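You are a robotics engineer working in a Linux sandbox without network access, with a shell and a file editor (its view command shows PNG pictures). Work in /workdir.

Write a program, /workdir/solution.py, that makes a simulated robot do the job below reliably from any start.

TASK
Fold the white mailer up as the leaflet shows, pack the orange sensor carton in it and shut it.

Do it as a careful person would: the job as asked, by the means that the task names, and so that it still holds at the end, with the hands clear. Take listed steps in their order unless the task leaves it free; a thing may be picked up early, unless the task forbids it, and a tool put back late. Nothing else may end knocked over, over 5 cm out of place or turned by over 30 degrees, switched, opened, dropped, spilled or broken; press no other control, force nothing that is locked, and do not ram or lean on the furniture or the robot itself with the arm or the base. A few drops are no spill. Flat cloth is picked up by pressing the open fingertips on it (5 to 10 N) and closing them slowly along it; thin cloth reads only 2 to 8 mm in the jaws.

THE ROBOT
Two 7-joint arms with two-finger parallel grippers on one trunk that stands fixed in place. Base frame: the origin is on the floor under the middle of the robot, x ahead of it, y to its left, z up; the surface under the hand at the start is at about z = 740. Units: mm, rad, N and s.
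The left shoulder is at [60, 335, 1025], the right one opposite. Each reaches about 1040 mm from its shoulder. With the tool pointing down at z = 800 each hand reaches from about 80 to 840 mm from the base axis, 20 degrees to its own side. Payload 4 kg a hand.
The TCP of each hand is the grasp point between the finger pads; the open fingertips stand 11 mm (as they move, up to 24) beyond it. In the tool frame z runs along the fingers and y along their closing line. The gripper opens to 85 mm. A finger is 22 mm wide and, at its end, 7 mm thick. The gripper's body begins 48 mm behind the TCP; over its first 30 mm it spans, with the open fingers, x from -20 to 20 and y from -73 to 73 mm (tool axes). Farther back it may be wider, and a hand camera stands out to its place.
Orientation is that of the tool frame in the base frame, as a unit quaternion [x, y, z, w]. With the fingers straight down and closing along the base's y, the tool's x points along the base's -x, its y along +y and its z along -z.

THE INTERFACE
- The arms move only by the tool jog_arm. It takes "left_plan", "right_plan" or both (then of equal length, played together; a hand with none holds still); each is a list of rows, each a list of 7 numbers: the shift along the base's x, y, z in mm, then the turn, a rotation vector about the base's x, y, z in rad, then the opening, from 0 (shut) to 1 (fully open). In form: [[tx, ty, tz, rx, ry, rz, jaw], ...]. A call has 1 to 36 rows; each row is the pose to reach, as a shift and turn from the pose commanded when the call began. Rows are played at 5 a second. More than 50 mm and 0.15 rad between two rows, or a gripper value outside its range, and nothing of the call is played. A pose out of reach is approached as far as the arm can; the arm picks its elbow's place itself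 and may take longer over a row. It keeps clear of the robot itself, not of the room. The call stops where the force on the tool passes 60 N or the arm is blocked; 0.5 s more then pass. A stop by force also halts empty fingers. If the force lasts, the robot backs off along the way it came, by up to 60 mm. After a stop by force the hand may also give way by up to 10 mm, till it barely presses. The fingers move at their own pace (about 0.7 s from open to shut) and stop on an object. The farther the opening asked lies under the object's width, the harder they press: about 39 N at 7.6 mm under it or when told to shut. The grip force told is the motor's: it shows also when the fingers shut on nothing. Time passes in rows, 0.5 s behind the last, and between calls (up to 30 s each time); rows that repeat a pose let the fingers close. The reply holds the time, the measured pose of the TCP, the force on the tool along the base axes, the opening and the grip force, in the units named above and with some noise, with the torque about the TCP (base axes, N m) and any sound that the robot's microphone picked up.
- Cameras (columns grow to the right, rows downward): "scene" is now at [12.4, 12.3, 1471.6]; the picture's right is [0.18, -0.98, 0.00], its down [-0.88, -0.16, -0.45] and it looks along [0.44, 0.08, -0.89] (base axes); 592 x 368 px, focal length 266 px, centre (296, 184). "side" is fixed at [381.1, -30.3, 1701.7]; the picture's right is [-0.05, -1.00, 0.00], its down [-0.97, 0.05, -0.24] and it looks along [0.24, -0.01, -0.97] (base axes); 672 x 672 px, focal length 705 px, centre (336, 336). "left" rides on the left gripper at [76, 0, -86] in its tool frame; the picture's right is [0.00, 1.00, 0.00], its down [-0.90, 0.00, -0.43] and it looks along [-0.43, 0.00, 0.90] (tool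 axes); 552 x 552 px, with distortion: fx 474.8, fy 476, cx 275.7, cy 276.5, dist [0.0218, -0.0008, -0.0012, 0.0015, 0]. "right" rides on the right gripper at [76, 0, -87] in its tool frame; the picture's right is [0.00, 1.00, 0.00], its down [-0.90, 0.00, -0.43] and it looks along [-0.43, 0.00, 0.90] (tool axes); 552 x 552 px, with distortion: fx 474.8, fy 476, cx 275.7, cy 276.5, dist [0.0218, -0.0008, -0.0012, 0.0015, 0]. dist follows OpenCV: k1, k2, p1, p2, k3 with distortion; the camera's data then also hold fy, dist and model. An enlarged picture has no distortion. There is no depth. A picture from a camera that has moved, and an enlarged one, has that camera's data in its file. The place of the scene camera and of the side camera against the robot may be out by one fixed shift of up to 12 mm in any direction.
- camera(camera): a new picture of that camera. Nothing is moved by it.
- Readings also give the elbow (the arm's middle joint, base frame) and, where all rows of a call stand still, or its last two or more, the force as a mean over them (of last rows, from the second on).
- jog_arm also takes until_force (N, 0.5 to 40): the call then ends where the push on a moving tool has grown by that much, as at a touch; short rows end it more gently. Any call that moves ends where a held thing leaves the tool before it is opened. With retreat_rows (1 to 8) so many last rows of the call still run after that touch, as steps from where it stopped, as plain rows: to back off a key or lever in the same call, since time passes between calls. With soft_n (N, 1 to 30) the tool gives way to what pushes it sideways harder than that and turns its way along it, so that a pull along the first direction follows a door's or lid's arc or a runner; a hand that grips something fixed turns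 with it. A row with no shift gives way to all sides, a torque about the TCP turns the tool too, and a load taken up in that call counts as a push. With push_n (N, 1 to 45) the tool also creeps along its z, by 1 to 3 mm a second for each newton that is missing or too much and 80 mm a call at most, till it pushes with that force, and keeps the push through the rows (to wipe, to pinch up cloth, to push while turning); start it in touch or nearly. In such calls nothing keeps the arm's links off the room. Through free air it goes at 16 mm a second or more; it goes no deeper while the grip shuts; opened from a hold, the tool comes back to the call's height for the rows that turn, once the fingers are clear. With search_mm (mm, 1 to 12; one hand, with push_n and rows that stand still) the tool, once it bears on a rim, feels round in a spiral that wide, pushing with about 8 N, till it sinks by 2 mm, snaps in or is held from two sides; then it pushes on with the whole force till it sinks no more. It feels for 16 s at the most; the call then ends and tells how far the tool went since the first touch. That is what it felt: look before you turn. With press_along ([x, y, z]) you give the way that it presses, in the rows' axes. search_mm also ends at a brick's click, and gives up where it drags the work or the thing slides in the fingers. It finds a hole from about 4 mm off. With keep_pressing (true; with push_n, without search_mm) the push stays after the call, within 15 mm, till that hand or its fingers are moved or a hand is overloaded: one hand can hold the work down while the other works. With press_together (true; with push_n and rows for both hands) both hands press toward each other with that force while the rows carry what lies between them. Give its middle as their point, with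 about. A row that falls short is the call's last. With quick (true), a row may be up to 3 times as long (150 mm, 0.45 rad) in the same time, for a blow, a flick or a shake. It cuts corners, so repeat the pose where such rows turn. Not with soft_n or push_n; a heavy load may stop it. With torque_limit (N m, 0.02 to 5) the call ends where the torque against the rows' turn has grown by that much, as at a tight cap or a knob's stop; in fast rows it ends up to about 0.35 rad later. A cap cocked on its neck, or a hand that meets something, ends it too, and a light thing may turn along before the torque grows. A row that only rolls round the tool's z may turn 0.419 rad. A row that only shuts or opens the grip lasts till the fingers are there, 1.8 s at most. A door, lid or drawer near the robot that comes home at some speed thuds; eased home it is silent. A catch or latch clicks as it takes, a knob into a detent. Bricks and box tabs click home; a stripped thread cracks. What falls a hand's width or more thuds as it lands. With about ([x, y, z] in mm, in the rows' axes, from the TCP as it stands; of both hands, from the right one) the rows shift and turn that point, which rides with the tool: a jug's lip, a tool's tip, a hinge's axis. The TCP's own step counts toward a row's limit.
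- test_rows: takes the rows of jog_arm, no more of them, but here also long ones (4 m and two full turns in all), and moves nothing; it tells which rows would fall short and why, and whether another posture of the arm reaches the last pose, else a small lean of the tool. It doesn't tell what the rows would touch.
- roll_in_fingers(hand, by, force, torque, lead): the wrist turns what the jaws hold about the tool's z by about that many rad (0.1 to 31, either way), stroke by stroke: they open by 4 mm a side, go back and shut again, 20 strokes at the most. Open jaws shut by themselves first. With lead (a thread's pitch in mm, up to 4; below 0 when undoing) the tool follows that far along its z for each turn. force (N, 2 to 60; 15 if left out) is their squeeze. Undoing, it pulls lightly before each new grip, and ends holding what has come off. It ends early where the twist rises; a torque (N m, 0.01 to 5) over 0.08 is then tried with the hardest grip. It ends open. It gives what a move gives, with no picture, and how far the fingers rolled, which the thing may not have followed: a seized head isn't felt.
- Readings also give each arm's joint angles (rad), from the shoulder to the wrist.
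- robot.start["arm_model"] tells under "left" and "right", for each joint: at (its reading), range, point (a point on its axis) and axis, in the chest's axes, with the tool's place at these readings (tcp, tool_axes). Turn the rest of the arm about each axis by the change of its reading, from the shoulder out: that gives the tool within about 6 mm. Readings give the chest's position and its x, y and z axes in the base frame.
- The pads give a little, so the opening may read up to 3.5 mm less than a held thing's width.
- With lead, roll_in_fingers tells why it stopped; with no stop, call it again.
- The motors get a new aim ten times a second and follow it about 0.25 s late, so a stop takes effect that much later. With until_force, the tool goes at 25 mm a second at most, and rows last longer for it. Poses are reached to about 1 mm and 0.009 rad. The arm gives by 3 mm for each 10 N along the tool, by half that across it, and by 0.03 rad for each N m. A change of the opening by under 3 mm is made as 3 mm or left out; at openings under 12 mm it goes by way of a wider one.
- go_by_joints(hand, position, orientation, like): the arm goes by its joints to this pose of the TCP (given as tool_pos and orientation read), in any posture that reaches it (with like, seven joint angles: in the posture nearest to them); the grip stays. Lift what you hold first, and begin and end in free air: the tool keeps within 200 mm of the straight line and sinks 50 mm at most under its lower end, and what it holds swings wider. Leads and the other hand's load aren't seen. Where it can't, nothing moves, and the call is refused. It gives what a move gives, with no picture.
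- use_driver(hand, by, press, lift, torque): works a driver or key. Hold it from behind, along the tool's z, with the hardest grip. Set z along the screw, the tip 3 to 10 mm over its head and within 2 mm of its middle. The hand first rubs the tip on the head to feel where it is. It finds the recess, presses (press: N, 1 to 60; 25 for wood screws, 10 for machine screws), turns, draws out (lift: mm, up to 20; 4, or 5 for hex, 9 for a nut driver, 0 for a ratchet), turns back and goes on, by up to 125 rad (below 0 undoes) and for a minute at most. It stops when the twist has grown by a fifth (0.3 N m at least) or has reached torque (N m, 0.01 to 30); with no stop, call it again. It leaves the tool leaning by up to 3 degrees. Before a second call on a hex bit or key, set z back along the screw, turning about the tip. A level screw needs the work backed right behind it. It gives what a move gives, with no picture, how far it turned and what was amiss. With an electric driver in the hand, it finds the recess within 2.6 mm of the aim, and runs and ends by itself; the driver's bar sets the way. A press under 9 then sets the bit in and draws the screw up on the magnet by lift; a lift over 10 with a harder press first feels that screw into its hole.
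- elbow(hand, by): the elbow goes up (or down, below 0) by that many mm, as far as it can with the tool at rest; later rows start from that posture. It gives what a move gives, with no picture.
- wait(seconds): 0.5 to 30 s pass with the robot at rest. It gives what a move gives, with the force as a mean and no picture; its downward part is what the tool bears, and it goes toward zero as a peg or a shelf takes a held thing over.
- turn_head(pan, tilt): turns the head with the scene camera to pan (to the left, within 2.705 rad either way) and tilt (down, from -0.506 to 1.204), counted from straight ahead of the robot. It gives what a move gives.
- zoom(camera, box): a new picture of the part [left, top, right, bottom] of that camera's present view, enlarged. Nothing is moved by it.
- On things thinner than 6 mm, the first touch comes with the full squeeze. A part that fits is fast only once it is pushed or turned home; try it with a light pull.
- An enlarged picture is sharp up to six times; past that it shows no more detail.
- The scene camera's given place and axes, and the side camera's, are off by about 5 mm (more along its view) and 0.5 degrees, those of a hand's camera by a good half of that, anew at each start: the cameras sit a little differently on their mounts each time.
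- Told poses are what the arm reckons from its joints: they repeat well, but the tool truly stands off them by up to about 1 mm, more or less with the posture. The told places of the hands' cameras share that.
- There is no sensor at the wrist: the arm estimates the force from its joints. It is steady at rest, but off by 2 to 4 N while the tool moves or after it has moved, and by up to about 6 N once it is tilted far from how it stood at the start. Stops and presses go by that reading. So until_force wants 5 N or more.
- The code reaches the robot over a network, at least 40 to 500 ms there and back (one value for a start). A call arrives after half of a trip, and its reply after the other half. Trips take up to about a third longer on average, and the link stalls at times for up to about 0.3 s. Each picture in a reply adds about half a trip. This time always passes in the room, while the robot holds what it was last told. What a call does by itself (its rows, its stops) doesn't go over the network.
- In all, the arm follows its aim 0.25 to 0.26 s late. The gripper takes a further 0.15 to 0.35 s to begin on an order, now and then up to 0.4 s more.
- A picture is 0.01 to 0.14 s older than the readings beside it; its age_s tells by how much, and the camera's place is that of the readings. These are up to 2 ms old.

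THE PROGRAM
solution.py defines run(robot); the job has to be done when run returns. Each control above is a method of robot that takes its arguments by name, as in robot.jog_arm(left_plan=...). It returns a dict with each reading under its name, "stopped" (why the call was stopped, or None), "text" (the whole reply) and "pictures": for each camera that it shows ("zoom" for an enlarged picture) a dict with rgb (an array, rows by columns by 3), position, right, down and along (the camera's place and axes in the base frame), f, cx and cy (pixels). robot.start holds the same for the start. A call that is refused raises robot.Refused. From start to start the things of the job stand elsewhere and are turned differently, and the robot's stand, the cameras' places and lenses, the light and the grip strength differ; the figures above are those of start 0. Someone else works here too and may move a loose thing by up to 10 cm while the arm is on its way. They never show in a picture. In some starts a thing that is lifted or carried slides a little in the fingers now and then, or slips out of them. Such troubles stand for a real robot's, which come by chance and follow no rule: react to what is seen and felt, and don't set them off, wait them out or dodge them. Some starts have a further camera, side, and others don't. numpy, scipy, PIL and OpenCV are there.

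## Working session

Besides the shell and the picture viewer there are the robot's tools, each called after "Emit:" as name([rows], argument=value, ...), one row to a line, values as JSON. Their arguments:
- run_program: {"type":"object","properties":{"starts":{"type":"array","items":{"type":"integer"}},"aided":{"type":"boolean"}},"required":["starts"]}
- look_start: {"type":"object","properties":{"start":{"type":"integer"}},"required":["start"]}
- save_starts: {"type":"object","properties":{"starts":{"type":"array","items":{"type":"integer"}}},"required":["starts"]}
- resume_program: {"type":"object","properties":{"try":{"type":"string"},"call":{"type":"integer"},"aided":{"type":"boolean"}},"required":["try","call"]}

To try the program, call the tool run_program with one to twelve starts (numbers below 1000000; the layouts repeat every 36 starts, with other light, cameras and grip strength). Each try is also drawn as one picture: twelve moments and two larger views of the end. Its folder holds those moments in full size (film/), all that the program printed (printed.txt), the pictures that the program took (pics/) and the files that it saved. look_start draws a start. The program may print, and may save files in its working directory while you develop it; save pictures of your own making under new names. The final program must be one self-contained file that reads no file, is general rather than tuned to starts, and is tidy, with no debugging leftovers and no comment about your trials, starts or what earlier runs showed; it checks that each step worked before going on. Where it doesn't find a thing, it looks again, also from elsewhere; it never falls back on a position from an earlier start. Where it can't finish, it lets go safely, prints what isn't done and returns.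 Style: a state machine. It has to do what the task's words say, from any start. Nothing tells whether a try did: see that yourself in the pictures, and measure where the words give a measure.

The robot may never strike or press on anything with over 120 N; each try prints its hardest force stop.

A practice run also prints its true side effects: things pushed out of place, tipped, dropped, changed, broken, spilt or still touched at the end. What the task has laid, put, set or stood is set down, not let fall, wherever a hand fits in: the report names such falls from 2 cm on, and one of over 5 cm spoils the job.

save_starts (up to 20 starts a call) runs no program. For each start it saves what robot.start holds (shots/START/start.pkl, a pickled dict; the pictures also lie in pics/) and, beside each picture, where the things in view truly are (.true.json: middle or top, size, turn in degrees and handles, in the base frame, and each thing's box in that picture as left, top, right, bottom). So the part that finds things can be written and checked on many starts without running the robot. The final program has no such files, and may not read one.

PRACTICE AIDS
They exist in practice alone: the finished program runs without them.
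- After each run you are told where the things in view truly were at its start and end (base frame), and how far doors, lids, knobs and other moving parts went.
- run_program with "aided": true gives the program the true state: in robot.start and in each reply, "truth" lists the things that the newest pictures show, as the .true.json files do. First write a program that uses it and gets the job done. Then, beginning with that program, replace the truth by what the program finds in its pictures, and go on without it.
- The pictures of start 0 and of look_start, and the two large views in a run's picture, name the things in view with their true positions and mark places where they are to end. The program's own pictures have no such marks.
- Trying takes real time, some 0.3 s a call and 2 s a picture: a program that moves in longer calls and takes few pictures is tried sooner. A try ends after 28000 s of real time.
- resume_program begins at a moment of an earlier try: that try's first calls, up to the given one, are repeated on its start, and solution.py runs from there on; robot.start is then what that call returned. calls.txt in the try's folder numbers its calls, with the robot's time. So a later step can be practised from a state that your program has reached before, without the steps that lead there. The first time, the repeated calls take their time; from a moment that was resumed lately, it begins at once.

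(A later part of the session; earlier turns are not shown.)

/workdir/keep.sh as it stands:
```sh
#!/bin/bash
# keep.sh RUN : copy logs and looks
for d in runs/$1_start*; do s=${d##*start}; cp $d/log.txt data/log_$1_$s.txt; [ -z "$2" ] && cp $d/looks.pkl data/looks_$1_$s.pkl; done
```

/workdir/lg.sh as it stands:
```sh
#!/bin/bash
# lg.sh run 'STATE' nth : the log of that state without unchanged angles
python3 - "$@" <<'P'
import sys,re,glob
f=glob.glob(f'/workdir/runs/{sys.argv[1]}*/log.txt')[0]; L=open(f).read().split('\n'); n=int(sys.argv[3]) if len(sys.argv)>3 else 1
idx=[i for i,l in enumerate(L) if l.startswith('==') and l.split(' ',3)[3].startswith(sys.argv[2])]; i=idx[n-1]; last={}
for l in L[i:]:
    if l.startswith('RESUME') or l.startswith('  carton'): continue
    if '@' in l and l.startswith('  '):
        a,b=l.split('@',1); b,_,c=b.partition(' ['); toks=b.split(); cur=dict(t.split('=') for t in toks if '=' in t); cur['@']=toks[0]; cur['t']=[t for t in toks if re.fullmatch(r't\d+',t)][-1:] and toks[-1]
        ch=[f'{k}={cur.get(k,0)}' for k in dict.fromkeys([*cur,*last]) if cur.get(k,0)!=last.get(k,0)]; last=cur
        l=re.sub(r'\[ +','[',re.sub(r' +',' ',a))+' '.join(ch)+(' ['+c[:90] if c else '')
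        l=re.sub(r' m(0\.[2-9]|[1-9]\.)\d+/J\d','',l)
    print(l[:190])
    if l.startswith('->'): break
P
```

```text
truly, at the end (base frame, mm): white mailer middle [444.0, -21.0, 741.0], turned -89.0 degrees; orange sensor carton middle [443.0, -9.0, 757.0], turned -89.0 degrees; white mailer inside top [448.0, -21.0, 743.0], turned -89.0 degrees; blue patch lead middle [412.0, -463.0, 742.0]; blue plug middle [513.0, -440.0, 746.0], turned -90.0 degrees; blue plug middle [537.0, -484.0, 746.0], turned -90.0 degrees; green patch lead middle [412.0, -549.0, 742.0]; green plug middle [513.0, -526.0, 746.0], turned -90.0 degrees; green plug middle [537.0, -570.0, 746.0], turned -90.0 degrees; yellow plug middle [513.0, -612.0, 746.0], turned -90.0 degrees; yellow patch lead middle [412.0, -636.0, 742.0]; white mailer right wall top middle [445.0, -106.0, 796.0], turned to 93.5 degrees (shut 90.0, open 0.0); white mailer right outer wall middle [445.0, -110.0, 769.0], turned to 89.5 degrees (shut 90.0, open 0.0); white mailer right front ear middle [416.0, -107.0, 768.0], turned to 89.4 degrees (shut 90.0, open 0.0); white mailer right inner wall middle [445.0, -102.0, 769.0], turned to 85.7 degrees (shut 90.0, open 0.0); white mailer right back ear middle [474.0, -106.0, 767.0], turned to 89.4 degrees (shut 90.0, open 0.0)
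truly, parts that move: white mailer right inner wall turns from 90 (shut) to 0 (open) degrees: -0 at the start, -0 to 109.9 on the way, 85.7 at the end; white mailer right wall top turns from 90 (shut) to 0 (open) degrees: -0 at the start, -2.5 to 97.7 on the way, 93.5 at the end; white mailer right outer wall turns from 90 (shut) to 0 (open) degrees: -0 at the start, -0 to 90.7 on the way, 89.5 at the end; white mailer left lid wing turns from 90 (shut) to 0 (open) degrees: 0 at the start, 0 to 172 on the way, 103.2 at the end; white mailer right back ear turns from 90 (shut) to 0 (open) degrees: 0 at the start, -39.8 to 172 on the way, 89.4 at the end; white mailer left back ear turns from 90 (shut) to 0 (open) degrees: 0 at the start, -39.8 to 172 on the way, 89.4 at the end; white mailer right front ear turns from 90 (shut) to 0 (open) degrees: -0 at the start, -47.5 to 172 on the way, 89.4 at the end; white mailer right lid wing turns from 90 (shut) to 0 (open) degrees: 0 at the start, 0 to 172 on the way, 103 at the end
The carton is packed and the mailer is shut.
t=886 SHUT {} @444,-21,-89.0 fr=89 ba=91 li=92 tu=88 Lfe=89 Lbe=89 Lo=90 Lr=93 Li=86 Lw=103 Rfe=89 Rbe=89 Ro=90 Rr=94 Ri=86 Rw=103

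start 162: the program ran to its end; ended at 900 s after 408 calls; force stops 0; side effects: none; picture: runs/065_start162/film.png
truly, at the start (base frame, mm): white mailer middle [586.0, -159.0, 741.0], turned 43.0 degrees; orange sensor carton middle [481.0, 122.0, 754.0], turned 68.0 degrees; white mailer inside top [583.0, -156.0, 743.0], turned 43.0 degrees; white mailer left front ear middle [561.0, -289.0, 741.0], turned to -0.0 degrees (shut 90.0, open 0.0); white mailer left wall top middle [479.0, -259.0, 741.0], turned to -0.0 degrees (shut 90.0, open 0.0); white mailer left outer wall middle [502.0, -238.0, 741.0], turned to -0.0 degrees (shut 90.0, open 0.0); white mailer left inner wall middle [457.0, -280.0, 741.0], turned to -0.0 degrees (shut 90.0, open 0.0); white mailer left back ear middle [455.0, -176.0, 741.0], turned to 0.0 degrees (shut 90.0, open 0.0); white mailer front wall middle [640.0, -216.0, 741.0], turned to 0.0 degrees (shut 90.0, open 0.0); white mailer right lid wing middle [549.0, 22.0, 741.0], turned to 0.0 degrees (shut 90.0, open 0.0); white mailer back wall middle [532.0, -101.0, 741.0], turned to -0.0 degrees (shut 90.0, open 0.0); white mailer left lid wing middle [408.0, -111.0, 741.0], turned to 0.0 degrees (shut 90.0, open 0.0); white mailer tuck flap middle [429.0, 9.0, 741.0], turned to -0.0 degrees (shut 90.0, open 0.0); white mailer right back ear middle [611.0, -29.0, 741.0], turned to 0.0 degrees (shut 90.0, open 0.0); white mailer lid middle [479.0, -45.0, 741.0], turned to -0.0 degrees (shut 90.0, open 0.0); white mailer right front ear middle [718.0, -142.0, 741.0], turned to -0.0 degrees (shut 90.0, open 0.0)
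truly, at the end (base frame, mm): white mailer middle [443.0, -56.0, 741.0], turned -89.0 degrees; orange sensor carton middle [441.0, -42.0, 757.0], turned 91.0 degrees; white mailer inside top [447.0, -56.0, 743.0], turned -89.0 degrees; white mailer right wall top middle [444.0, -141.0, 796.0], turned to 92.3 degrees (shut 90.0, open 0.0); white mailer right outer wall middle [444.0, -145.0, 769.0], turned to 89.5 degrees (shut 90.0, open 0.0); white mailer right front ear middle [414.0, -142.0, 768.0], turned to 89.4 degrees (shut 90.0, open 0.0); white mailer right inner wall middle [444.0, -138.0, 770.0], turned to 86.9 degrees (shut 90.0, open 0.0); white mailer right back ear middle [472.0, -141.0, 767.0], turned to 89.4 degrees (shut 90.0, open 0.0); white mailer right lid wing middle [444.0, -129.0, 775.0], turned to 103.1 degrees (shut 90.0, open 0.0); white mailer lid middle [443.0, -56.0, 794.0], turned to 91.4 degrees (shut 90.0, open 0.0); white mailer front wall middle [391.0, -57.0, 769.0], turned to 89.2 degrees (shut 90.0, open 0.0); white mailer tuck flap middle [394.0, -57.0, 768.0], turned to 88.1 degrees (shut 90.0, open 0.0); white mailer left wall top middle [442.0, 29.0, 796.0], turned to 92.5 degrees (shut 90.0, open 0.0); white mailer back wall middle [494.0, -56.0, 769.0], turned to 91.2 degrees (shut 90.0, open 0.0)
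truly, parts that move: white mailer left front ear turns from 90 (shut) to 0 (open) degrees: -0 at the start, -49.9 to 172 on the way, 89.4 at the end; white mailer left wall top turns from 90 (shut) to 0 (open) degrees: -0 at the start, -2.4 to 94.1 on the way, 92.5 at the end; white mailer left outer wall turns from 90 (shut) to 0 (open) degrees: -0 at the start, -0.4 to 90.7 on the way, 89.5 at the end; white mailer left inner wall turns from 90 (shut) to 0 (open) degrees: -0 at the start, -0 to 109.3 on the way, 86.8 at the end; white mailer left back ear turns from 90 (shut) to 0 (open) degrees: 0 at the start, -41.3 to 172 on the way, 89.4 at the end; white mailer front wall turns from 90 (shut) to 0 (open) degrees: 0 at the start, 0 to 154.1 on the way, 89.2 at the end; white mailer right lid wing turns from 90 (shut) to 0 (open) degrees: 0 at the start, 0 to 172 on the way, 103.1 at the end; white mailer back wall turns from 90 (shut) to 0 (open) degrees: -0 at the start, -0.1 to 151.6 on the way, 91.2 at the end
The carton is packed and the mailer is shut.
t=900 SHUT {} @443,-56,-89.0 fr=89 ba=91 li=91 tu=88 Lfe=89 Lbe=89 Lo=90 Lr=92 Li=87 Lw=103 Rfe=89 Rbe=89 Ro=90 Rr=92 Ri=87 Rw=103

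start 163: the program ran to its end; ended at 1198 s after 553 calls; force stops 0; side effects: none; picture: runs/065_start163/film.png
truly, at the start (base frame, mm): white mailer middle [436.0, -41.0, 741.0], turned -53.0 degrees; orange sensor carton middle [426.0, 220.0, 754.0], turned 154.0 degrees; white mailer inside top [439.0, -39.0, 743.0], turned -53.0 degrees; white mailer right wall top middle [524.0, -159.0, 741.0], turned to -0.0 degrees (shut 90.0, open 0.0); white mailer right inner wall middle [542.0, -183.0, 741.0], turned to 0.0 degrees (shut 90.0, open 0.0); white mailer right outer wall middle [505.0, -134.0, 741.0], turned to -0.0 degrees (shut 90.0, open 0.0); white mailer left lid wing middle [504.0, 130.0, 741.0], turned to 0.0 degrees (shut 90.0, open 0.0); white mailer right front ear middle [438.0, -174.0, 741.0], turned to -0.0 degrees (shut 90.0, open 0.0); white mailer right back ear middle [563.0, -81.0, 741.0], turned to 0.0 degrees (shut 90.0, open 0.0); white mailer left back ear middle [434.0, 91.0, 741.0], turned to 0.0 degrees (shut 90.0, open 0.0); mailer leaflet middle [743.0, 279.0, 873.0], turned -38.0 degrees; white mailer front wall middle [373.0, -88.0, 741.0], turned to -0.0 degrees (shut 90.0, open 0.0); white mailer tuck flap middle [621.0, 96.0, 741.0], turned to -0.0 degrees (shut 90.0, open 0.0); white mailer lid middle [562.0, 52.0, 741.0], turned to -0.0 degrees (shut 90.0, open 0.0); white mailer back wall middle [500.0, 6.0, 741.0], turned to -0.0 degrees (shut 90.0, open 0.0); white mailer right lid wing middle [620.0, -25.0, 741.0], turned to 0.0 degrees (shut 90.0, open 0.0)
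truly, at the end (base frame, mm): white mailer middle [429.0, 63.0, 741.0], turned -80.0 degrees; orange sensor carton middle [425.0, 75.0, 757.0], turned -81.0 degrees; white mailer inside top [433.0, 64.0, 743.0], turned -80.0 degrees; white mailer left wall top middle [414.0, 147.0, 796.0], turned to 93.3 degrees (shut 90.0, open 0.0); white mailer left outer wall middle [414.0, 151.0, 769.0], turned to 89.5 degrees (shut 90.0, open 0.0); white mailer left back ear middle [443.0, 152.0, 767.0], turned to 89.4 degrees (shut 90.0, open 0.0); white mailer left inner wall middle [415.0, 144.0, 769.0], turned to 86.0 degrees (shut 90.0, open 0.0); white mailer left lid wing middle [417.0, 135.0, 775.0], turned to 103.0 degrees (shut 90.0, open 0.0); white mailer left front ear middle [385.0, 142.0, 768.0], turned to 89.4 degrees (shut 90.0, open 0.0); mailer leaflet middle [743.0, 279.0, 873.0], turned -38.0 degrees; white mailer lid middle [429.0, 63.0, 794.0], turned to 91.5 degrees (shut 90.0, open 0.0); white mailer back wall middle [479.0, 72.0, 769.0], turned to 91.0 degrees (shut 90.0, open 0.0); white mailer tuck flap middle [381.0, 55.0, 768.0], turned to 88.0 degrees (shut 90.0, open 0.0); white mailer front wall middle [378.0, 55.0, 769.0], turned to 89.4 degrees (shut 90.0, open 0.0)
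truly, parts that move: white mailer right wall top turns from 90 (shut) to 0 (open) degrees: -0 at the start, -2.4 to 98 on the way, 92.1 at the end; white mailer right inner wall turns from 90 (shut) to 0 (open) degrees: 0 at the start, 0 to 110 on the way, 87.1 at the end; white mailer right outer wall turns from 90 (shut) to 0 (open) degrees: -0 at the start, -0.6 to 90.6 on the way, 89.5 at the end; white mailer left lid wing turns from 90 (shut) to 0 (open) degrees: 0 at the start, 0 to 172 on the way, 103 at the end; white mailer right front ear turns from 90 (shut) to 0 (open) degrees: -0 at the start, -45.2 to 172 on the way, 89.4 at the end; white mailer right back ear turns from 90 (shut) to 0 (open) degrees: 0 at the start, -41.7 to 172 on the way, 89.4 at the end; white mailer left back ear turns from 90 (shut) to 0 (open) degrees: 0 at the start, -41.7 to 172 on the way, 89.4 at the end; white mailer front wall turns from 90 (shut) to 0 (open) degrees: -0 at the start, -0 to 152.8 on the way, 89.4 at the end
Not done: shut the lid
t=1198 SHUT {'SHUT()': 6} @429,63,-80.0 fr=89 ba=91 li=92 tu=88 Lfe=89 Lbe=89 Lo=90 Lr=93 Li=86 Lw=103 Rfe=89 Rbe=89 Ro=90 Rr=92 Ri=87 Rw=103

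start 164: the program ran to its end; ended at 1144 s after 455 calls; force stops 0; side effects: none; picture: runs/065_start164/film.png
truly, at the start (base frame, mm): white mailer middle [480.0, -85.0, 741.0], turned 169.0 degrees; orange sensor carton middle [577.0, 75.0, 754.0], turned -162.0 degrees; white mailer inside top [480.0, -89.0, 743.0], turned 169.0 degrees; white mailer lid middle [451.0, -238.0, 741.0], turned to -0.0 degrees (shut 90.0, open 0.0); white mailer left lid wing middle [546.0, -257.0, 741.0], turned to 0.0 degrees (shut 90.0, open 0.0); white mailer tuck flap middle [437.0, -311.0, 741.0], turned to -0.0 degrees (shut 90.0, open 0.0); white mailer right front ear middle [390.0, 12.0, 741.0], turned to -0.0 degrees (shut 90.0, open 0.0); white mailer back wall middle [465.0, -163.0, 741.0], turned to -0.0 degrees (shut 90.0, open 0.0); white mailer front wall middle [495.0, -8.0, 741.0], turned to 0.0 degrees (shut 90.0, open 0.0); white mailer left back ear middle [571.0, -181.0, 741.0], turned to 0.0 degrees (shut 90.0, open 0.0); white mailer right lid wing middle [355.0, -221.0, 741.0], turned to 0.0 degrees (shut 90.0, open 0.0); white mailer right back ear middle [360.0, -141.0, 741.0], turned to 0.0 degrees (shut 90.0, open 0.0); white mailer right outer wall middle [366.0, -63.0, 741.0], turned to -0.0 degrees (shut 90.0, open 0.0); white mailer right wall top middle [336.0, -57.0, 741.0], turned to -0.0 degrees (shut 90.0, open 0.0); white mailer left outer wall middle [594.0, -107.0, 741.0], turned to -0.0 degrees (shut 90.0, open 0.0); white mailer left front ear middle [600.0, -29.0, 741.0], turned to -0.0 degrees (shut 90.0, open 0.0)
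truly, at the end (base frame, mm): white mailer middle [419.0, -20.0, 741.0], turned -90.0 degrees; orange sensor carton middle [420.0, -12.0, 757.0], turned 90.0 degrees; white mailer inside top [423.0, -20.0, 743.0], turned -90.0 degrees; blue patch lead middle [462.0, -513.0, 742.0]; blue plug middle [563.0, -490.0, 746.0], turned -90.0 degrees; green patch lead middle [462.0, -599.0, 742.0]; blue plug middle [587.0, -534.0, 746.0], turned -90.0 degrees; green plug middle [563.0, -576.0, 746.0], turned -90.0 degrees; white mailer right wall top middle [419.0, -105.0, 796.0], turned to 92.0 degrees (shut 90.0, open 0.0); white mailer right outer wall middle [419.0, -109.0, 769.0], turned to 89.5 degrees (shut 90.0, open 0.0); white mailer right front ear middle [390.0, -105.0, 768.0], turned to 89.4 degrees (shut 90.0, open 0.0); green plug middle [587.0, -620.0, 746.0], turned -90.0 degrees; white mailer right back ear middle [448.0, -105.0, 767.0], turned to 89.4 degrees (shut 90.0, open 0.0); white mailer right inner wall middle [419.0, -102.0, 770.0], turned to 87.3 degrees (shut 90.0, open 0.0); white mailer right lid wing middle [420.0, -93.0, 775.0], turned to 102.9 degrees (shut 90.0, open 0.0); yellow patch lead middle [462.0, -686.0, 742.0]
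truly, parts that move: white mailer lid turns from 90 (shut) to 0 (open) degrees: -0 at the start, -8.9 to 91.5 on the way, 91.5 at the end; white mailer left lid wing turns from 90 (shut) to 0 (open) degrees: 0 at the start, 0 to 172 on the way, 103.2 at the end; white mailer tuck flap turns from 90 (shut) to 0 (open) degrees: -0 at the start, -36 to 116.4 on the way, 88 at the end; white mailer right front ear turns from 90 (shut) to 0 (open) degrees: -0 at the start, -49.2 to 172 on the way, 89.4 at the end; white mailer back wall turns from 90 (shut) to 0 (open) degrees: -0 at the start, -0.1 to 148.7 on the way, 91 at the end; white mailer front wall turns from 90 (shut) to 0 (open) degrees: 0 at the start, 0 to 153.9 on the way, 89.4 at the end; white mailer left back ear turns from 90 (shut) to 0 (open) degrees: 0 at the start, -29.7 to 172 on the way, 89.4 at the end; white mailer right lid wing turns from 90 (shut) to 0 (open) degrees: 0 at the start, 0 to 172 on the way, 102.9 at the end
Setback while trying to see how the mailer stands: the mailer is not to be made out
Setback while trying to put the carton out of the way: the carton is no longer where it was
Setback while trying to see how the mailer stands: the mailer is not to be made out
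The carton is packed and the mailer is shut.
t=1144 SHUT {'PARK()': 2, 'STEER(1,)': 2} @419,-20,-90.0 fr=89 ba=91 li=92 tu=88 Lfe=89 Lbe=89 Lo=90 Lr=92 Li=87 Lw=103 Rfe=89 Rbe=89 Ro=90 Rr=92 Ri=87 Rw=103

start 165: the program ran to its end; ended at 880 s after 402 calls; force stops 0; side effects: none; picture: runs/065_start165/film.png
truly, at the start (base frame, mm): white mailer middle [607.0, -163.0, 741.0], turned -79.0 degrees; orange sensor carton middle [477.0, 64.0, 754.0], turned -38.0 degrees; white mailer inside top [611.0, -162.0, 743.0], turned -79.0 degrees; white mailer right front ear middle [551.0, -283.0, 741.0], turned to -0.0 degrees (shut 90.0, open 0.0); white mailer right wall top middle [635.0, -307.0, 741.0], turned to -0.0 degrees (shut 90.0, open 0.0); white mailer right inner wall middle [641.0, -337.0, 741.0], turned to -0.0 degrees (shut 90.0, open 0.0); white mailer right outer wall middle [629.0, -277.0, 741.0], turned to -0.0 degrees (shut 90.0, open 0.0); white mailer front wall middle [529.0, -178.0, 741.0], turned to 0.0 degrees (shut 90.0, open 0.0); white mailer right back ear middle [703.0, -253.0, 741.0], turned to 0.0 degrees (shut 90.0, open 0.0); white mailer back wall middle [684.0, -148.0, 741.0], turned to -0.0 degrees (shut 90.0, open 0.0); white mailer left front ear middle [510.0, -73.0, 741.0], turned to -0.0 degrees (shut 90.0, open 0.0); white mailer left inner wall middle [573.0, 11.0, 741.0], turned to -0.0 degrees (shut 90.0, open 0.0); white mailer right lid wing middle [779.0, -228.0, 741.0], turned to 0.0 degrees (shut 90.0, open 0.0); white mailer left wall top middle [578.0, -19.0, 741.0], turned to -0.0 degrees (shut 90.0, open 0.0); white mailer left outer wall middle [584.0, -49.0, 741.0], turned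 to -0.0 degrees (shut 90.0, open 0.0); white mailer lid middle [760.0, -133.0, 741.0], turned to -0.0 degrees (shut 90.0, open 0.0)
truly, at the end (base frame, mm): white mailer middle [441.0, -17.0, 741.0], turned -90.0 degrees; orange sensor carton middle [655.0, 90.0, 754.0], turned -23.0 degrees; white mailer inside top [445.0, -17.0, 743.0], turned -90.0 degrees; white mailer right lid wing middle [497.0, -114.0, 847.0], turned to 0.2 degrees (shut 90.0, open 0.0); white mailer left inner wall middle [442.0, 121.0, 813.0], turned to 24.2 degrees (shut 90.0, open 0.0); white mailer right inner wall middle [441.0, -134.0, 793.0], turned to 6.8 degrees (shut 90.0, open 0.0); white mailer right wall top middle [441.0, -152.0, 769.0], turned to 95.4 degrees (shut 90.0, open 0.0); white mailer left lid wing middle [497.0, 80.0, 847.0], turned to 0.4 degrees (shut 90.0, open 0.0); white mailer left wall top middle [442.0, 111.0, 785.0], turned to 1.2 degrees (shut 90.0, open 0.0); white mailer right outer wall middle [441.0, -130.0, 754.0], turned to 26.7 degrees (shut 90.0, open 0.0); white mailer right front ear middle [412.0, -102.0, 768.0], turned to 90.1 degrees (shut 90.0, open 0.0); white mailer right back ear middle [471.0, -102.0, 769.0], turned to 90.7 degrees (shut 90.0, open 0.0); white mailer tuck flap middle [499.0, -17.0, 920.0], turned to 4.3 degrees (shut 90.0, open 0.0); white mailer left outer wall middle [441.0, 90.0, 762.0], turned to 47.7 degrees (shut 90.0, open 0.0); white mailer left front ear middle [412.0, 68.0, 768.0], turned to 90.5 degrees (shut 90.0, open 0.0); white mailer left back ear middle [472.0, 68.0, 769.0], turned to 90.6 degrees (shut 90.0, open 0.0)
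truly, parts that move: white mailer right front ear turns from 90 (shut) to 0 (open) degrees: -0 at the start, -49.9 to 172 on the way, 90.1 at the end; white mailer right wall top turns from 90 (shut) to 0 (open) degrees: -0 at the start, -2.3 to 161.1 on the way, 95.4 at the end; white mailer right inner wall turns from 90 (shut) to 0 (open) degrees: -0 at the start, -45 to 111.1 on the way, 6.8 at the end; white mailer right outer wall turns from 90 (shut) to 0 (open) degrees: -0 at the start, -0 to 90.6 on the way, 26.7 at the end; white mailer front wall turns from 90 (shut) to 0 (open) degrees: 0 at the start, 0 to 154.1 on the way, 89.5 at the end; white mailer right back ear turns from 90 (shut) to 0 (open) degrees: 0 at the start, -41.6 to 172 on the way, 90.7 at the end; white mailer back wall turns from 90 (shut) to 0 (open) degrees: -0 at the start, -0 to 151.7 on the way, 87.6 at the end; white mailer left front ear turns from 90 (shut) to 0 (open) degrees: -0 at the start, -49.9 to 172 on the way, 90.5 at the end
Setback while trying to roll a side wall over into its slot: the tab did not click home
Setback while trying to roll a side wall over into its slot: the tab did not click home
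Setback while trying to raise a side wall: the fingers don't have the side wall
Setback while trying to raise a side wall: the fingers don't have the side wall
Setback while trying to raise a side wall: the fingers don't have the side wall
Setback while trying to raise a side wall: the fingers don't have the side wall
Not done: raise a side wall; roll a side wall over into its slot; pack the carton; bend the wings and the tuck flap; shut the lid
t=880 RAISE_SIDE 1 {'RAISE_SIDE(1,)': 6, 'LOCK_SIDE(1,)': 2} @441,-17,-90.0 fr=90 ba=88 tu=4 Lfe=90 Lbe=91 Lo=48 Li=24 Rfe=90 Rbe=91 Ro=27 Rr=95 Ri=7

start 166: the program ran to its end; ended at 1025 s after 418 calls; force stops 0; side effects: none; picture: runs/065_start166/film.png
truly, at the start (base frame, mm): white mailer middle [395.0, -95.0, 741.0], turned -116.0 degrees; orange sensor carton middle [579.0, 60.0, 754.0], turned -59.0 degrees; white mailer inside top [399.0, -97.0, 743.0], turned -116.0 degrees; white mailer right lid wing middle [495.0, -250.0, 741.0], turned to 0.0 degrees (shut 90.0, open 0.0); white mailer right back ear middle [419.0, -225.0, 741.0], turned to 0.0 degrees (shut 90.0, open 0.0); white mailer tuck flap middle [603.0, -194.0, 741.0], turned to -0.0 degrees (shut 90.0, open 0.0); white mailer lid middle [537.0, -162.0, 741.0], turned to -0.0 degrees (shut 90.0, open 0.0); blue plug middle [514.0, -540.0, 746.0], turned -90.0 degrees; mailer leaflet middle [767.0, -180.0, 873.0], turned -88.0 degrees; white mailer back wall middle [467.0, -129.0, 741.0], turned to -0.0 degrees (shut 90.0, open 0.0); white mailer right wall top middle [332.0, -227.0, 741.0], turned to -0.0 degrees (shut 90.0, open 0.0); white mailer right inner wall middle [319.0, -255.0, 741.0], turned to -0.0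 degrees (shut 90.0, open 0.0); white mailer right outer wall middle [345.0, -200.0, 741.0], turned to -0.0 degrees (shut 90.0, open 0.0); blue plug middle [538.0, -583.0, 746.0], turned -90.0 degrees; white mailer left inner wall middle [472.0, 65.0, 741.0], turned to -0.0 degrees (shut 90.0, open 0.0); white mailer left wall top middle [459.0, 38.0, 741.0], turned to -0.0 degrees (shut 90.0, open 0.0)
truly, at the end (base frame, mm): white mailer middle [450.0, -27.0, 741.0], turned -92.0 degrees; orange sensor carton middle [451.0, -14.0, 757.0], turned 88.0 degrees; white mailer inside top [454.0, -27.0, 743.0], turned -92.0 degrees; blue plug middle [514.0, -540.0, 746.0], turned -90.0 degrees; blue patch lead middle [412.0, -563.0, 742.0]; blue plug middle [538.0, -583.0, 746.0], turned -90.0 degrees; white mailer right wall top middle [447.0, -112.0, 796.0], turned to 93.0 degrees (shut 90.0, open 0.0); green plug middle [514.0, -626.0, 746.0], turned -90.0 degrees; green patch lead middle [413.0, -649.0, 742.0]; white mailer right outer wall middle [447.0, -115.0, 769.0], turned to 89.5 degrees (shut 90.0, open 0.0); white mailer right front ear middle [418.0, -111.0, 768.0], turned to 89.4 degrees (shut 90.0, open 0.0); white mailer right inner wall middle [447.0, -108.0, 769.0], turned to 86.2 degrees (shut 90.0, open 0.0); white mailer right back ear middle [476.0, -113.0, 767.0], turned to 89.4 degrees (shut 90.0, open 0.0); white mailer right lid wing middle [448.0, -99.0, 775.0], turned to 103.2 degrees (shut 90.0, open 0.0); green plug middle [538.0, -669.0, 746.0], turned -90.0 degrees; white mailer left wall top middle [452.0, 58.0, 796.0], turned to 92.5 degrees (shut 90.0, open 0.0)
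truly, parts that move: white mailer right lid wing turns from 90 (shut) to 0 (open) degrees: 0 at the start, 0 to 172 on the way, 103.2 at the end; white mailer right back ear turns from 90 (shut) to 0 (open) degrees: 0 at the start, -35.7 to 172 on the way, 89.4 at the end; white mailer tuck flap turns from 90 (shut) to 0 (open) degrees: -0 at the start, -36.1 to 116.4 on the way, 88 at the end; white mailer lid turns from 90 (shut) to 0 (open) degrees: -0 at the start, -9.6 to 91.5 on the way, 91.5 at the end; white mailer back wall turns from 90 (shut) to 0 (open) degrees: -0 at the start, -0.1 to 150.2 on the way, 91.1 at the end; white mailer right wall top turns from 90 (shut) to 0 (open) degrees: -0 at the start, -2.3 to 94.9 on the way, 93 at the end; white mailer right inner wall turns from 90 (shut) to 0 (open) degrees: -0 at the start, -0 to 108.8 on the way, 86.2 at the end; white mailer right outer wall turns from 90 (shut) to 0 (open) degrees: -0 at the start, -0.5 to 90.7 on the way, 89.5 at the end
The carton is packed and the mailer is shut.
t=1025 SHUT {} @450,-27,-92.0 fr=89 ba=91 li=92 tu=88 Lfe=89 Lbe=89 Lo=90 Lr=92 Li=87 Lw=103 Rfe=89 Rbe=89 Ro=90 Rr=93 Ri=86 Rw=103

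start 167: the program ran to its end; ended at 870 s after 403 calls; force stops 0; side effects: none; picture: runs/065_start167/film.png
truly, at the start (base frame, mm): white mailer middle [392.0, -133.0, 741.0], turned -73.0 degrees; orange sensor carton middle [514.0, 99.0, 754.0], turned 1.0 degrees; white mailer inside top [396.0, -131.0, 743.0], turned -73.0 degrees; white mailer right wall top middle [435.0, -273.0, 741.0], turned to -0.0 degrees (shut 90.0, open 0.0); white mailer right inner wall middle [444.0, -302.0, 741.0], turned to -0.0 degrees (shut 90.0, open 0.0); white mailer right outer wall middle [426.0, -243.0, 741.0], turned to -0.0 degrees (shut 90.0, open 0.0); white mailer right back ear middle [498.0, -212.0, 741.0], turned to 0.0 degrees (shut 90.0, open 0.0); white mailer right front ear middle [349.0, -258.0, 741.0], turned to -0.0 degrees (shut 90.0, open 0.0); white mailer right lid wing middle [571.0, -179.0, 741.0], turned to 0.0 degrees (shut 90.0, open 0.0); white mailer back wall middle [468.0, -109.0, 741.0], turned to -0.0 degrees (shut 90.0, open 0.0); white mailer front wall middle [317.0, -156.0, 741.0], turned to 0.0 degrees (shut 90.0, open 0.0); white mailer lid middle [542.0, -87.0, 741.0], turned to -0.0 degrees (shut 90.0, open 0.0); white mailer left lid wing middle [514.0, 6.0, 741.0], turned to 0.0 degrees (shut 90.0, open 0.0); white mailer left back ear middle [435.0, -7.0, 741.0], turned to 0.0 degrees (shut 90.0, open 0.0); blue plug middle [563.0, -490.0, 746.0], turned -90.0 degrees; blue patch lead middle [462.0, -513.0, 742.0]
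truly, at the end (base frame, mm): white mailer middle [435.0, -29.0, 741.0], turned -92.0 degrees; orange sensor carton middle [436.0, -18.0, 757.0], turned 88.0 degrees; white mailer inside top [439.0, -29.0, 743.0], turned -92.0 degrees; blue patch lead middle [462.0, -513.0, 742.0]; blue plug middle [563.0, -490.0, 746.0], turned -90.0 degrees; green patch lead middle [462.0, -599.0, 742.0]; blue plug middle [587.0, -534.0, 746.0], turned -90.0 degrees; green plug middle [563.0, -576.0, 746.0], turned -90.0 degrees; white mailer right wall top middle [433.0, -114.0, 796.0], turned to 92.6 degrees (shut 90.0, open 0.0); white mailer right outer wall middle [432.0, -117.0, 769.0], turned to 89.5 degrees (shut 90.0, open 0.0); white mailer right front ear middle [403.0, -113.0, 768.0], turned to 89.4 degrees (shut 90.0, open 0.0); white mailer right inner wall middle [433.0, -110.0, 770.0], turned to 86.6 degrees (shut 90.0, open 0.0); white mailer right back ear middle [461.0, -115.0, 767.0], turned to 89.4 degrees (shut 90.0, open 0.0); white mailer right lid wing middle [434.0, -101.0, 775.0], turned to 103.0 degrees (shut 90.0, open 0.0); green plug middle [587.0, -620.0, 746.0], turned -90.0 degrees; yellow patch lead middle [462.0, -686.0, 742.0]
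truly, parts that move: white mailer right wall top turns from 90 (shut) to 0 (open) degrees: -0 at the start, -2.5 to 97.6 on the way, 92.6 at the end; white mailer right inner wall turns from 90 (shut) to 0 (open) degrees: -0 at the start, -0 to 110 on the way, 86.6 at the end; white mailer right outer wall turns from 90 (shut) to 0 (open) degrees: -0 at the start, -0.9 to 90.9 on the way, 89.5 at the end; white mailer right back ear turns from 90 (shut) to 0 (open) degrees: 0 at the start, -33.1 to 172 on the way, 89.4 at the end; white mailer right front ear turns from 90 (shut) to 0 (open) degrees: -0 at the start, -38 to 172 on the way, 89.4 at the end; white mailer right lid wing turns from 90 (shut) to 0 (open) degrees: 0 at the start, 0 to 172 on the way, 103 at the end; white mailer back wall turns from 90 (shut) to 0 (open) degrees: -0 at the start, -0.1 to 149.6 on the way, 91.2 at the end; white mailer front wall turns from 90 (shut) to 0 (open) degrees: 0 at the start, 0 to 151 on the way, 89.2 at the end
The carton is packed and the mailer is shut.
t=870 SHUT {} @435,-29,-92.0 fr=89 ba=91 li=91 tu=88 Lfe=89 Lbe=89 Lo=90 Lr=93 Li=87 Lw=103 Rfe=89 Rbe=89 Ro=90 Rr=93 Ri=87 Rw=103
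```

```bash
cd /workdir && ./keep.sh 065 >/dev/null 2>&1; ./lg.sh 065_start165 "LOCK_SIDE 1" 1; ./lg.sh 065_start165 "LOCK_SIDE 1" 2
```

```text
== 269 614 LOCK_SIDE 1
 270 621 L(2 -1 1|30.1) R(1 -0 0|30.1) l[-55 -53 109] fr=86 ba=87 tu=4 Lfe=91 Lbe=91 Lo=48 Li=24 Rfe=90 Rbe=91 Ro=48 Ri=26 @=434,-19,-90.0 t=t0
  glance err 0.5,0.3,-0.3 {} share 0.92 views 1 cpu 0.1
 272 624 L(0 -1 -0|2.9) R(1 -1 -0|30.1) l[-55 -51 33] fr=90 ba=86 Rbe=90 @=434,-18,-91.0
 273 626 L(-2 2 22|3.2) R(1 -1 -0|30.1) l[-55 -50 33] @=435,-19,-91.0
  glance err 0.2,0.5,0.3 {} share 0.92 views 1 cpu 0.1
 275 630 L(-2 1 21|3.2) R(0 -1 -1|0.0) r[185 -10 130] 
 276 632 L(-2 2 23|3.2) R(-0 -4 3|0.0) r[88 -10 68] Rfe=92 Rbe=92 Ro=90 Rr=13 Ri=53
 277 633 L(-2 2 22|3.2) R(0 -4 4|0.0) r[85 -9 65] Rr=17 Ri=69
 278 634 L(-2 2 22|3.2) R(-1 -5 10|0.0) r[81 -9 62] Rfe=93 Rbe=93 Ro=91 Rr=49 Ri=45
 279 635 L(-2 2 22|3.2) R(-1 -6 12|0.0) r[79 -9 58] Rr=86 Ri=30
 280 636 L(-2 2 22|3.2) R(-3 -7 21|0.0) r[78 -9 57] Rfe=94 Rbe=94 Rr=94 Ri=28
 281 643 L(-2 2 21|3.2) R(-3 -6 21|0.0) Rr=95
 282 646 L(-2 2 20|3.2) R(1 0 -1|0.0) r[170 -10 130] Ro=52 Rr=55
 283 650 L(-1 2 22|2.9) R(1 -1 -1|62.4) r[191 -11 125] @=436,-19,-91.0
 284 651 L(-1 2 22|2.9) R(2 -1 -1|62.4) r[191 -13 62] Rfe=90 Rbe=91
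 285 656 L(-1 1 21|2.9) R(-1 1 8|63.7) r[87 -12 49] m0.18/J7 Ro=74 Ri=64
 286 657 L(-1 1 20|2.9) R(-0 0 6|54.1) r[83 -12 48] m0.17/J7 Rbe=92 Ro=75 Rr=52 Ri=68
 287 658 L(-1 1 20|2.9) R(-1 0 5|46.1) r[77 -12 46] m0.15/J7 ba=88 Rbe=101 Ro=80 Ri=69
 288 660 L(-1 1 22|2.9) R(0 -2 1|36.5) r[75 -12 42] m0.14/J7 ba=89 Rbe=91 Ro=87 Rr=71 Ri=53
 289 662 L(-1 1 22|2.9) R(0 0 0|39.2) r[75 -12 26] m0.17/J7 Rfe=89 Rbe=89 Rr=85 Ri=54 @=436,-20,-91.0
 290 663 L(-1 1 20|2.9) R(0 -2 1|28.8) r[77 -12 22] m0.16/J7 Rfe=90 Rbe=90 Ro=90 Rr=90 Ri=60
 291 664 L(-1 2 22|2.9) R(1 0 0|20.8) r[81 -13 20] m0.18/J7 Rfe=89 Rbe=89 Ro=89 Rr=91 Ri=71
 292 665 L(-1 2 22|2.9) R(0 2 0|17.9) r[82 -13 21] Rr=83 Ri=84
 293 666 L(-2 1 22|3.2) R(0 -2 -1|9.1) r[86 -12 23] m0.19/J7 fr=92 Rfe=90 Rbe=90 Ro=90 Rr=70 Ri=111 @=437,-20,-91.0 t=t2
 294 668 L(-2 -0 21|2.9) R(0 6 -2|9.1) r[87 -12 23] Rr=69
 295 669 L(-1 -1 21|2.9) R(0 4 -1|15.2) r[90 -12 23] 
 296 670 L(-2 1 23|3.2) R(1 2 2|15.2) r[90 -11 14] t=t1
 297 673 L(-2 1 22|2.9) R(1 -1 -1|30.1) r[84 -12 90] m0.12/J7 fr=90 Rfe=89 Rbe=89 Ro=52 Rr=55 Ri=64 @=437,-21,-91.0 t=t0
 298 677 L(-2 1 22|2.9) R(0 -0 -1|0.0) r[82 -10 94] 
 299 678 L(-2 1 22|2.9) R(0 -1 0|0.0) r[82 -10 64] 
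 300 679 L(-1 0 22|2.9) R(-3 -3 20|0.0) r[81 -10 57] Rfe=92 Rbe=92 Ro=55 Rr=38 Ri=83
 301 681 L(-2 1 22|2.9) R(1 0 -0|0.0) r[83 -10 111] Rfe=90 Rbe=91 Ro=52 Rr=46 Ri=64
SETBACK the tab did not click home
== 301 681 WITHDRAW
 302 684 L(-0 -1 -0|28.0) R(1 0 -1|0.0) l[-74 -54 115] @=437,-20,-91.0
 303 688 L(0 -0 1|30.7) R(0 -0 -1|30.1) l[-419 -20 276] r[380 -11 277] 
== 303 688 INSPECT
  mailer err 0.4,0.5,0.5 {Rr:(55,46)} share 0.89,0.89 views 1 cpu 1.6
->  LOCK_SIDE 1 @438,-20,-90.5 fr=89 ba=89 li=-3 tu=5 Lfe=91 Lbe=90 Lo=47 Lr=3 Li=24 Rfe=90 Rbe=90 Ro=50 Rr=55 Ri=58 
== 305 688 LOCK_SIDE 1
 306 695 L(1 -1 -0|30.7) R(0 -0 -1|30.1) l[-55 -51 111] fr=89 ba=88 tu=4 Lfe=91 Lbe=91 Lo=48 Li=24 Rfe=90 Rbe=91 Ro=52 Rr=46 Ri=64 @=437,-20,-91.0 t=t0
  glance err 0.7,0.4,0.5 {Rr:(55,46)} share 0.86 views 1 cpu 0.1
 308 699 L(0 -1 2|2.9) R(0 -0 -1|30.1) l[-55 -52 33] fr=90 @=437,-19,-90.0
 309 700 L(-3 2 23|2.9) R(0 -0 -1|30.1) l[-55 -51 33] @=438,-19,-90.0
  glance err 0.5,0.5,-0.2 {Rr:(54,46)} share 0.84 views 1 cpu 0.1
 311 705 L(-3 2 22|2.9) R(-1 -2 1|62.1) r[207 -12 138] 
 312 707 L(-2 2 21|2.9) R(0 -2 -1|62.1) r[191 -12 125] 
 313 708 L(-2 2 21|2.9) R(0 -0 -1|62.1) r[191 -12 62] 
 314 712 L(-2 2 23|2.9) R(1 -3 5|63.2) r[91 -12 47] Rbe=90 Ro=51 Rr=60 Ri=61
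 315 714 L(-2 2 22|2.9) R(-1 -8 10|57.9) r[90 -12 49] Ro=55 Rr=71 Ri=46
 316 715 L(-2 2 22|2.9) R(-2 -10 15|57.9) r[85 -11 51] Ro=60 Rr=72 Ri=41
 317 716 L(-2 2 22|2.9) R(-2 -9 18|57.9) r[80 -11 53] Ro=66 Ri=35
 318 718 L(-0 8 23|3.2) R(1 -7 5|45.1) r[94 -9 39] Rbe=89 Ro=38 Rr=121 Ri=-4 @=439,-14,-90.0 ['stopped in row 3 (right hand): the held thing left the tool; the commanded pose is now th
 319 720 L(-1 8 22|3.2) R(-1 -8 5|40.8) r[94 -8 37] Rfe=92 Rbe=92 Ro=34 Rr=133 Ri=-16 ['stopped in row 1 (right hand): the held thing left the tool; the commanded pose is now th
 320 721 L(-1 9 22|3.2) R(-1 -7 6|40.3) r[94 -8 37] Rbe=93 Rr=134 Ri=-17 ['stopped in row 1 (right hand): the held thing left the tool; the commanded pose is now th
 321 722 L(-1 9 23|3.2) R(-2 -7 6|40.0) r[94 -8 37] Rfe=91 Rbe=92 Rr=135 ['stopped in row 1 (right hand): the held thing left the tool; the commanded pose is now th
 322 724 L(-1 8 23|3.2) R(-2 -6 6|40.0) r[94 -8 37] Rfe=92 Rbe=93 Rr=136 Ri=-18 @=439,-14,-89.0 ['stopped in row 1 (right hand): the held thing left the tool; the commanded pose is now th
 323 725 L(-1 8 23|3.2) R(-2 -6 6|40.0) r[94 -7 37] Rfe=91 Rbe=92 Ro=33 Rr=134 Ri=-16 @=440,-14,-89.0 ['stopped in row 1 (right hand): the held thing left the tool; the commanded pose is now
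 324 727 L(-1 8 23|3.2) R(-1 -6 7|40.0) r[93 -7 38] Ro=34 Rr=135 Ri=-18 ['stopped in row 1 (right hand): the held thing left the tool; the commanded pose is now th
 325 728 L(-1 8 22|3.2) R(-3 -7 7|39.7) r[93 -7 37] Rfe=92 Rr=136 Ri=-19 ['stopped in row 1 (right hand): the held thing left the tool; the commanded pose is now th
 326 729 L(-1 9 22|3.2) R(0 -28 28|46.1) r[90 -7 35] Lfe=90 Rfe=90 Rbe=91 Rr=157 Ri=-42
 327 730 L(-1 9 22|3.2) R(0 -30 31|38.1) r[95 -7 33] Ro=31 Rr=161 Ri=-45 @=440,-13,-89.0
 328 731 L(0 14 21|3.2) R(4 -27 17|38.4) r[94 -7 27] ba=89 Rfe=88 Ro=21 Ri=-33 @=440,-9,-89.0
 329 732 L(0 14 21|3.2) R(5 -22 15|36.8) r[95 -6 27] fr=91 Rfe=86 Ro=19
 330 733 L(-0 14 21|3.2) R(6 -21 11|34.7) r[95 -6 26] fr=90 Rfe=84 Ro=17 Rr=160 Ri=-32
 331 735 L(-0 14 22|3.2) R(7 -14 10|31.7) r[96 -7 26] fr=91 Rfe=78 Ro=13 Rr=156 Ri=-28 @=439,-9,-89.0
 332 736 L(-0 14 21|3.2) R(6 -13 14|31.2) r[96 -7 26] fr=90 Ri=-27
 333 737 L(1 14 22|3.5) R(5 -16 16|30.4) r[100 -7 17] fr=92 ba=88 Rfe=70 Rr=159 Ri=-26 Ro=0
 334 739 L(-1 8 21|3.2) R(1 -0 -1|30.4) r[81 -12 88] fr=90 Rfe=90 Ro=22 Rr=96 Ri=7 @=439,-14,-90.0
 335 743 L(-1 7 22|3.2) R(0 -1 -1|0.0) r[82 -10 95] Rr=95 @=439,-15,-90.0
 336 744 L(-1 7 21|3.2) R(-0 -1 0|0.0) r[83 -10 64] 
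 337 746 L(-1 6 21|3.2) R(0 -1 -0|0.0) r[83 -10 47] 
 338 747 L(-1 6 20|3.2) R(1 -0 -0|0.0) r[83 -10 110] 
SETBACK the tab did not click home
== 338 747 WITHDRAW
 339 750 L(1 1 -0|28.0) R(1 -0 0|0.0) l[-72 -53 114] 
 340 754 L(1 -0 0|30.7) R(1 -0 -0|30.1) l[-420 -20 276] r[381 -17 277] 
== 340 754 INSPECT
  mailer err 0.9,0.7,-0.1 {Rr:(55,95),Ri:(55,7)} share 0.86,0.86 views 1 cpu 1.6
->  LOCK_SIDE 1 @440,-16,-90.1 fr=89 ba=89 li=-3 tu=5 Lfe=91 Lbe=91 Lo=47 Lr=3 Li=24 Rfe=90 Rbe=90 Ro=20 Rr=55 Ri=55 
```

```bash
cd /workdir && ./lg.sh 065_start163 "SHUT" 1; grep "^->\|  mailer " runs/065_start163/log.txt | tail -12 | cut -c1-220
```

```text
== 388 849 SHUT
 389 858 L(-1 0 0|65.6) R(-1 3 0|30.0) l[-95 -5 126] fr=90 ba=90 tu=49 Lfe=89 Lbe=89 Lo=90 Lr=93 Li=86 Lw=104 Rfe=89 Rbe=89 Ro=90 Rr=92 Ri=87 Rw=103 @=424,64,-79.0 t=t0
  glance err 0.2,-0.6,-0.7 {} share 0.77 views 1 cpu 0.1
 391 859 L(-1 0 1|65.6) R(-2 3 0|30.0) l[-95 -5 59] 
 392 860 L(-2 1 20|68.0) R(-2 3 0|30.0) l[-95 -4 54] Lfe=90 Lbe=90 Lw=103
  glance err 0.3,-0.7,-0.6 {} share 0.79 views 1 cpu 0.1
 394 864 L(-3 1 25|68.8) R(-2 -0 -1|62.0) r[0 92 220] @=424,63,-79.0
 395 866 L(-2 0 25|68.8) R(-2 2 -0|62.0) r[0 93 180] 
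 396 867 L(-3 0 25|68.8) R(0 1 -0|62.0) r[0 60 172] li=4 tu=50
 397 868 L(-3 1 25|68.8) R(0 2 2|62.0) r[0 50 164] ba=91 li=7 tu=65 @=424,63,-80.0
 398 870 L(-2 1 25|68.8) R(1 0 5|62.0) r[1 37 153] li=13 tu=79
 399 872 L(-2 1 25|68.8) R(-2 -0 6|62.4) r[1 18 134] li=26 tu=92
 400 873 L(-2 1 25|68.8) R(-3 -1 7|62.8) r[1 3 109] ba=90 li=45 tu=107 @=424,63,-79.0
 401 875 L(-2 1 25|68.8) R(-5 -2 8|63.2) r[1 -2 90] ba=89 li=58 tu=114 @=425,64,-79.0
 402 876 L(-2 0 25|68.8) R(-5 -2 6|63.2) r[1 -6 78] ba=88 li=66 tu=115
 403 877 L(-2 1 25|68.8) R(-5 -3 8|63.6) r[1 -8 68] ba=87 li=73 tu=110
 404 878 L(-2 1 25|68.8) R(-1 -2 6|63.6) r[1 -10 68] ba=90 li=71
 405 879 L(-2 1 25|68.8) R(1 -1 8|64.0) r[1 -11 67] ba=91 tu=108
 406 880 L(-2 1 25|68.8) R(2 -2 10|64.0) r[1 -13 66] 
 407 882 L(-2 1 25|68.8) R(1 -1 5|70.8) r[1 -17 61] li=82 tu=97
 408 883 L(-2 1 25|68.8) R(3 -1 7|71.2) r[1 -18 60] fr=89 li=84 tu=95
 409 884 L(-2 1 25|68.8) R(2 -1 6|70.8) r[1 -19 56] li=91 tu=88
 410 890 L(-2 1 25|68.8) R(2 -1 6|70.8) 
 411 893 L(-2 1 25|68.8) R(-1 1 2|0.0) r[0 -30 65] 
 412 895 L(-2 1 25|68.8) R(-0 -0 5|0.0) r[0 -29 54] 
 413 902 L(-2 1 24|68.8) R(0 -0 4|0.0) 
 414 903 L(-2 1 24|68.8) R(-1 0 -2|0.0) r[0 -30 66] 
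 415 905 L(-2 1 24|68.8) R(-0 1 -2|0.0) r[0 -30 220] @=426,64,-79.0
== 415 905 WITHDRAW
 416 906 L(1 0 -0|65.6) R(-1 1 -2|0.0) l[-109 -5 92] Lfe=89 Lbe=89 ['stopped in row 4 (left hand): the held thing left the tool; the commanded pose is now the
 417 907 L(-1 -0 -0|65.6) R(-0 1 -2|0.0) l[-126 -3 143] 
 418 911 L(0 -1 1|29.6) R(-1 2 1|30.0) l[-331 57 276] r[456 -87 276] 
== 418 911 INSPECT
 419 915 L(0 -1 1|29.6) R(-1 -1 -1|85.2) r[167 -31 239] 
  mailer err -1.4,-1.8,-0.7 {li:(83,91)} hand share 0.53,0.78,0.79 views 1 cpu 4.5
->  SHUT @424,65,-79.7 fr=90 ba=91 li=83 tu=86 Lfe=90 Lbe=90 Lo=90 Lr=92 Li=87 Lw=101 Rfe=90 Rbe=90 Ro=90 Rr=92 Ri=87 Rw=104 packed
  mailer err 0.7,-0.5,-0.6 {} share 0.62,0.70,0.77 views 1 cpu 4.9
->  BEND_FLAPS @424,63,-79.6 fr=89 ba=92 li=-2 tu=49 Lfe=90 Lbe=90 Lo=90 Lr=92 Li=87 Lw=102 Rfe=90 Rbe=90 Ro=90 Rr=92 Ri=87 Rw=104 packed
  mailer err -1.4,-1.8,-0.7 {li:(83,91)} hand share 0.53,0.78,0.79 views 1 cpu 4.5
->  SHUT @424,65,-79.7 fr=90 ba=91 li=83 tu=86 Lfe=90 Lbe=90 Lo=90 Lr=92 Li=87 Lw=101 Rfe=90 Rbe=90 Ro=90 Rr=92 Ri=87 Rw=104 packed
  mailer err -1.1,-1.0,0.1 {li:(84,92)} hand share 0.81,0.81,0.84 views 1 cpu 3.8
->  SHUT @425,65,-79.9 fr=90 ba=91 li=84 tu=85 Lfe=90 Lbe=90 Lo=90 Lr=92 Li=87 Lw=101 Rfe=90 Rbe=90 Ro=90 Rr=92 Ri=87 Rw=104 packed
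  mailer err -2.0,-1.1,-0.2 {li:(84,92)} hand share 0.83,0.79,0.81 views 1 cpu 4.2
->  SHUT @426,65,-80.2 fr=90 ba=91 li=84 tu=85 Lfe=90 Lbe=90 Lo=90 Lr=92 Li=87 Lw=101 Rfe=90 Rbe=90 Ro=90 Rr=92 Ri=87 Rw=104 packed
  mailer err -2.2,-1.3,-0.4 {li:(84,92)} hand share 0.73,0.86 views 1 cpu 2.5
->  SHUT @426,65,-80.4 fr=90 ba=91 li=84 tu=86 Lfe=90 Lbe=90 Lo=90 Lr=92 Li=87 Lw=101 Rfe=90 Rbe=90 Ro=90 Rr=92 Ri=87 Rw=104 packed
  mailer err -2.2,-1.2,-0.5 {li:(84,92)} hand share 0.83,0.80,0.81 views 1 cpu 3.7
->  SHUT @427,65,-80.5 fr=90 ba=91 li=84 tu=85 Lfe=90 Lbe=90 Lo=90 Lr=92 Li=87 Lw=101 Rfe=90 Rbe=90 Ro=90 Rr=92 Ri=87 Rw=104 packed
```

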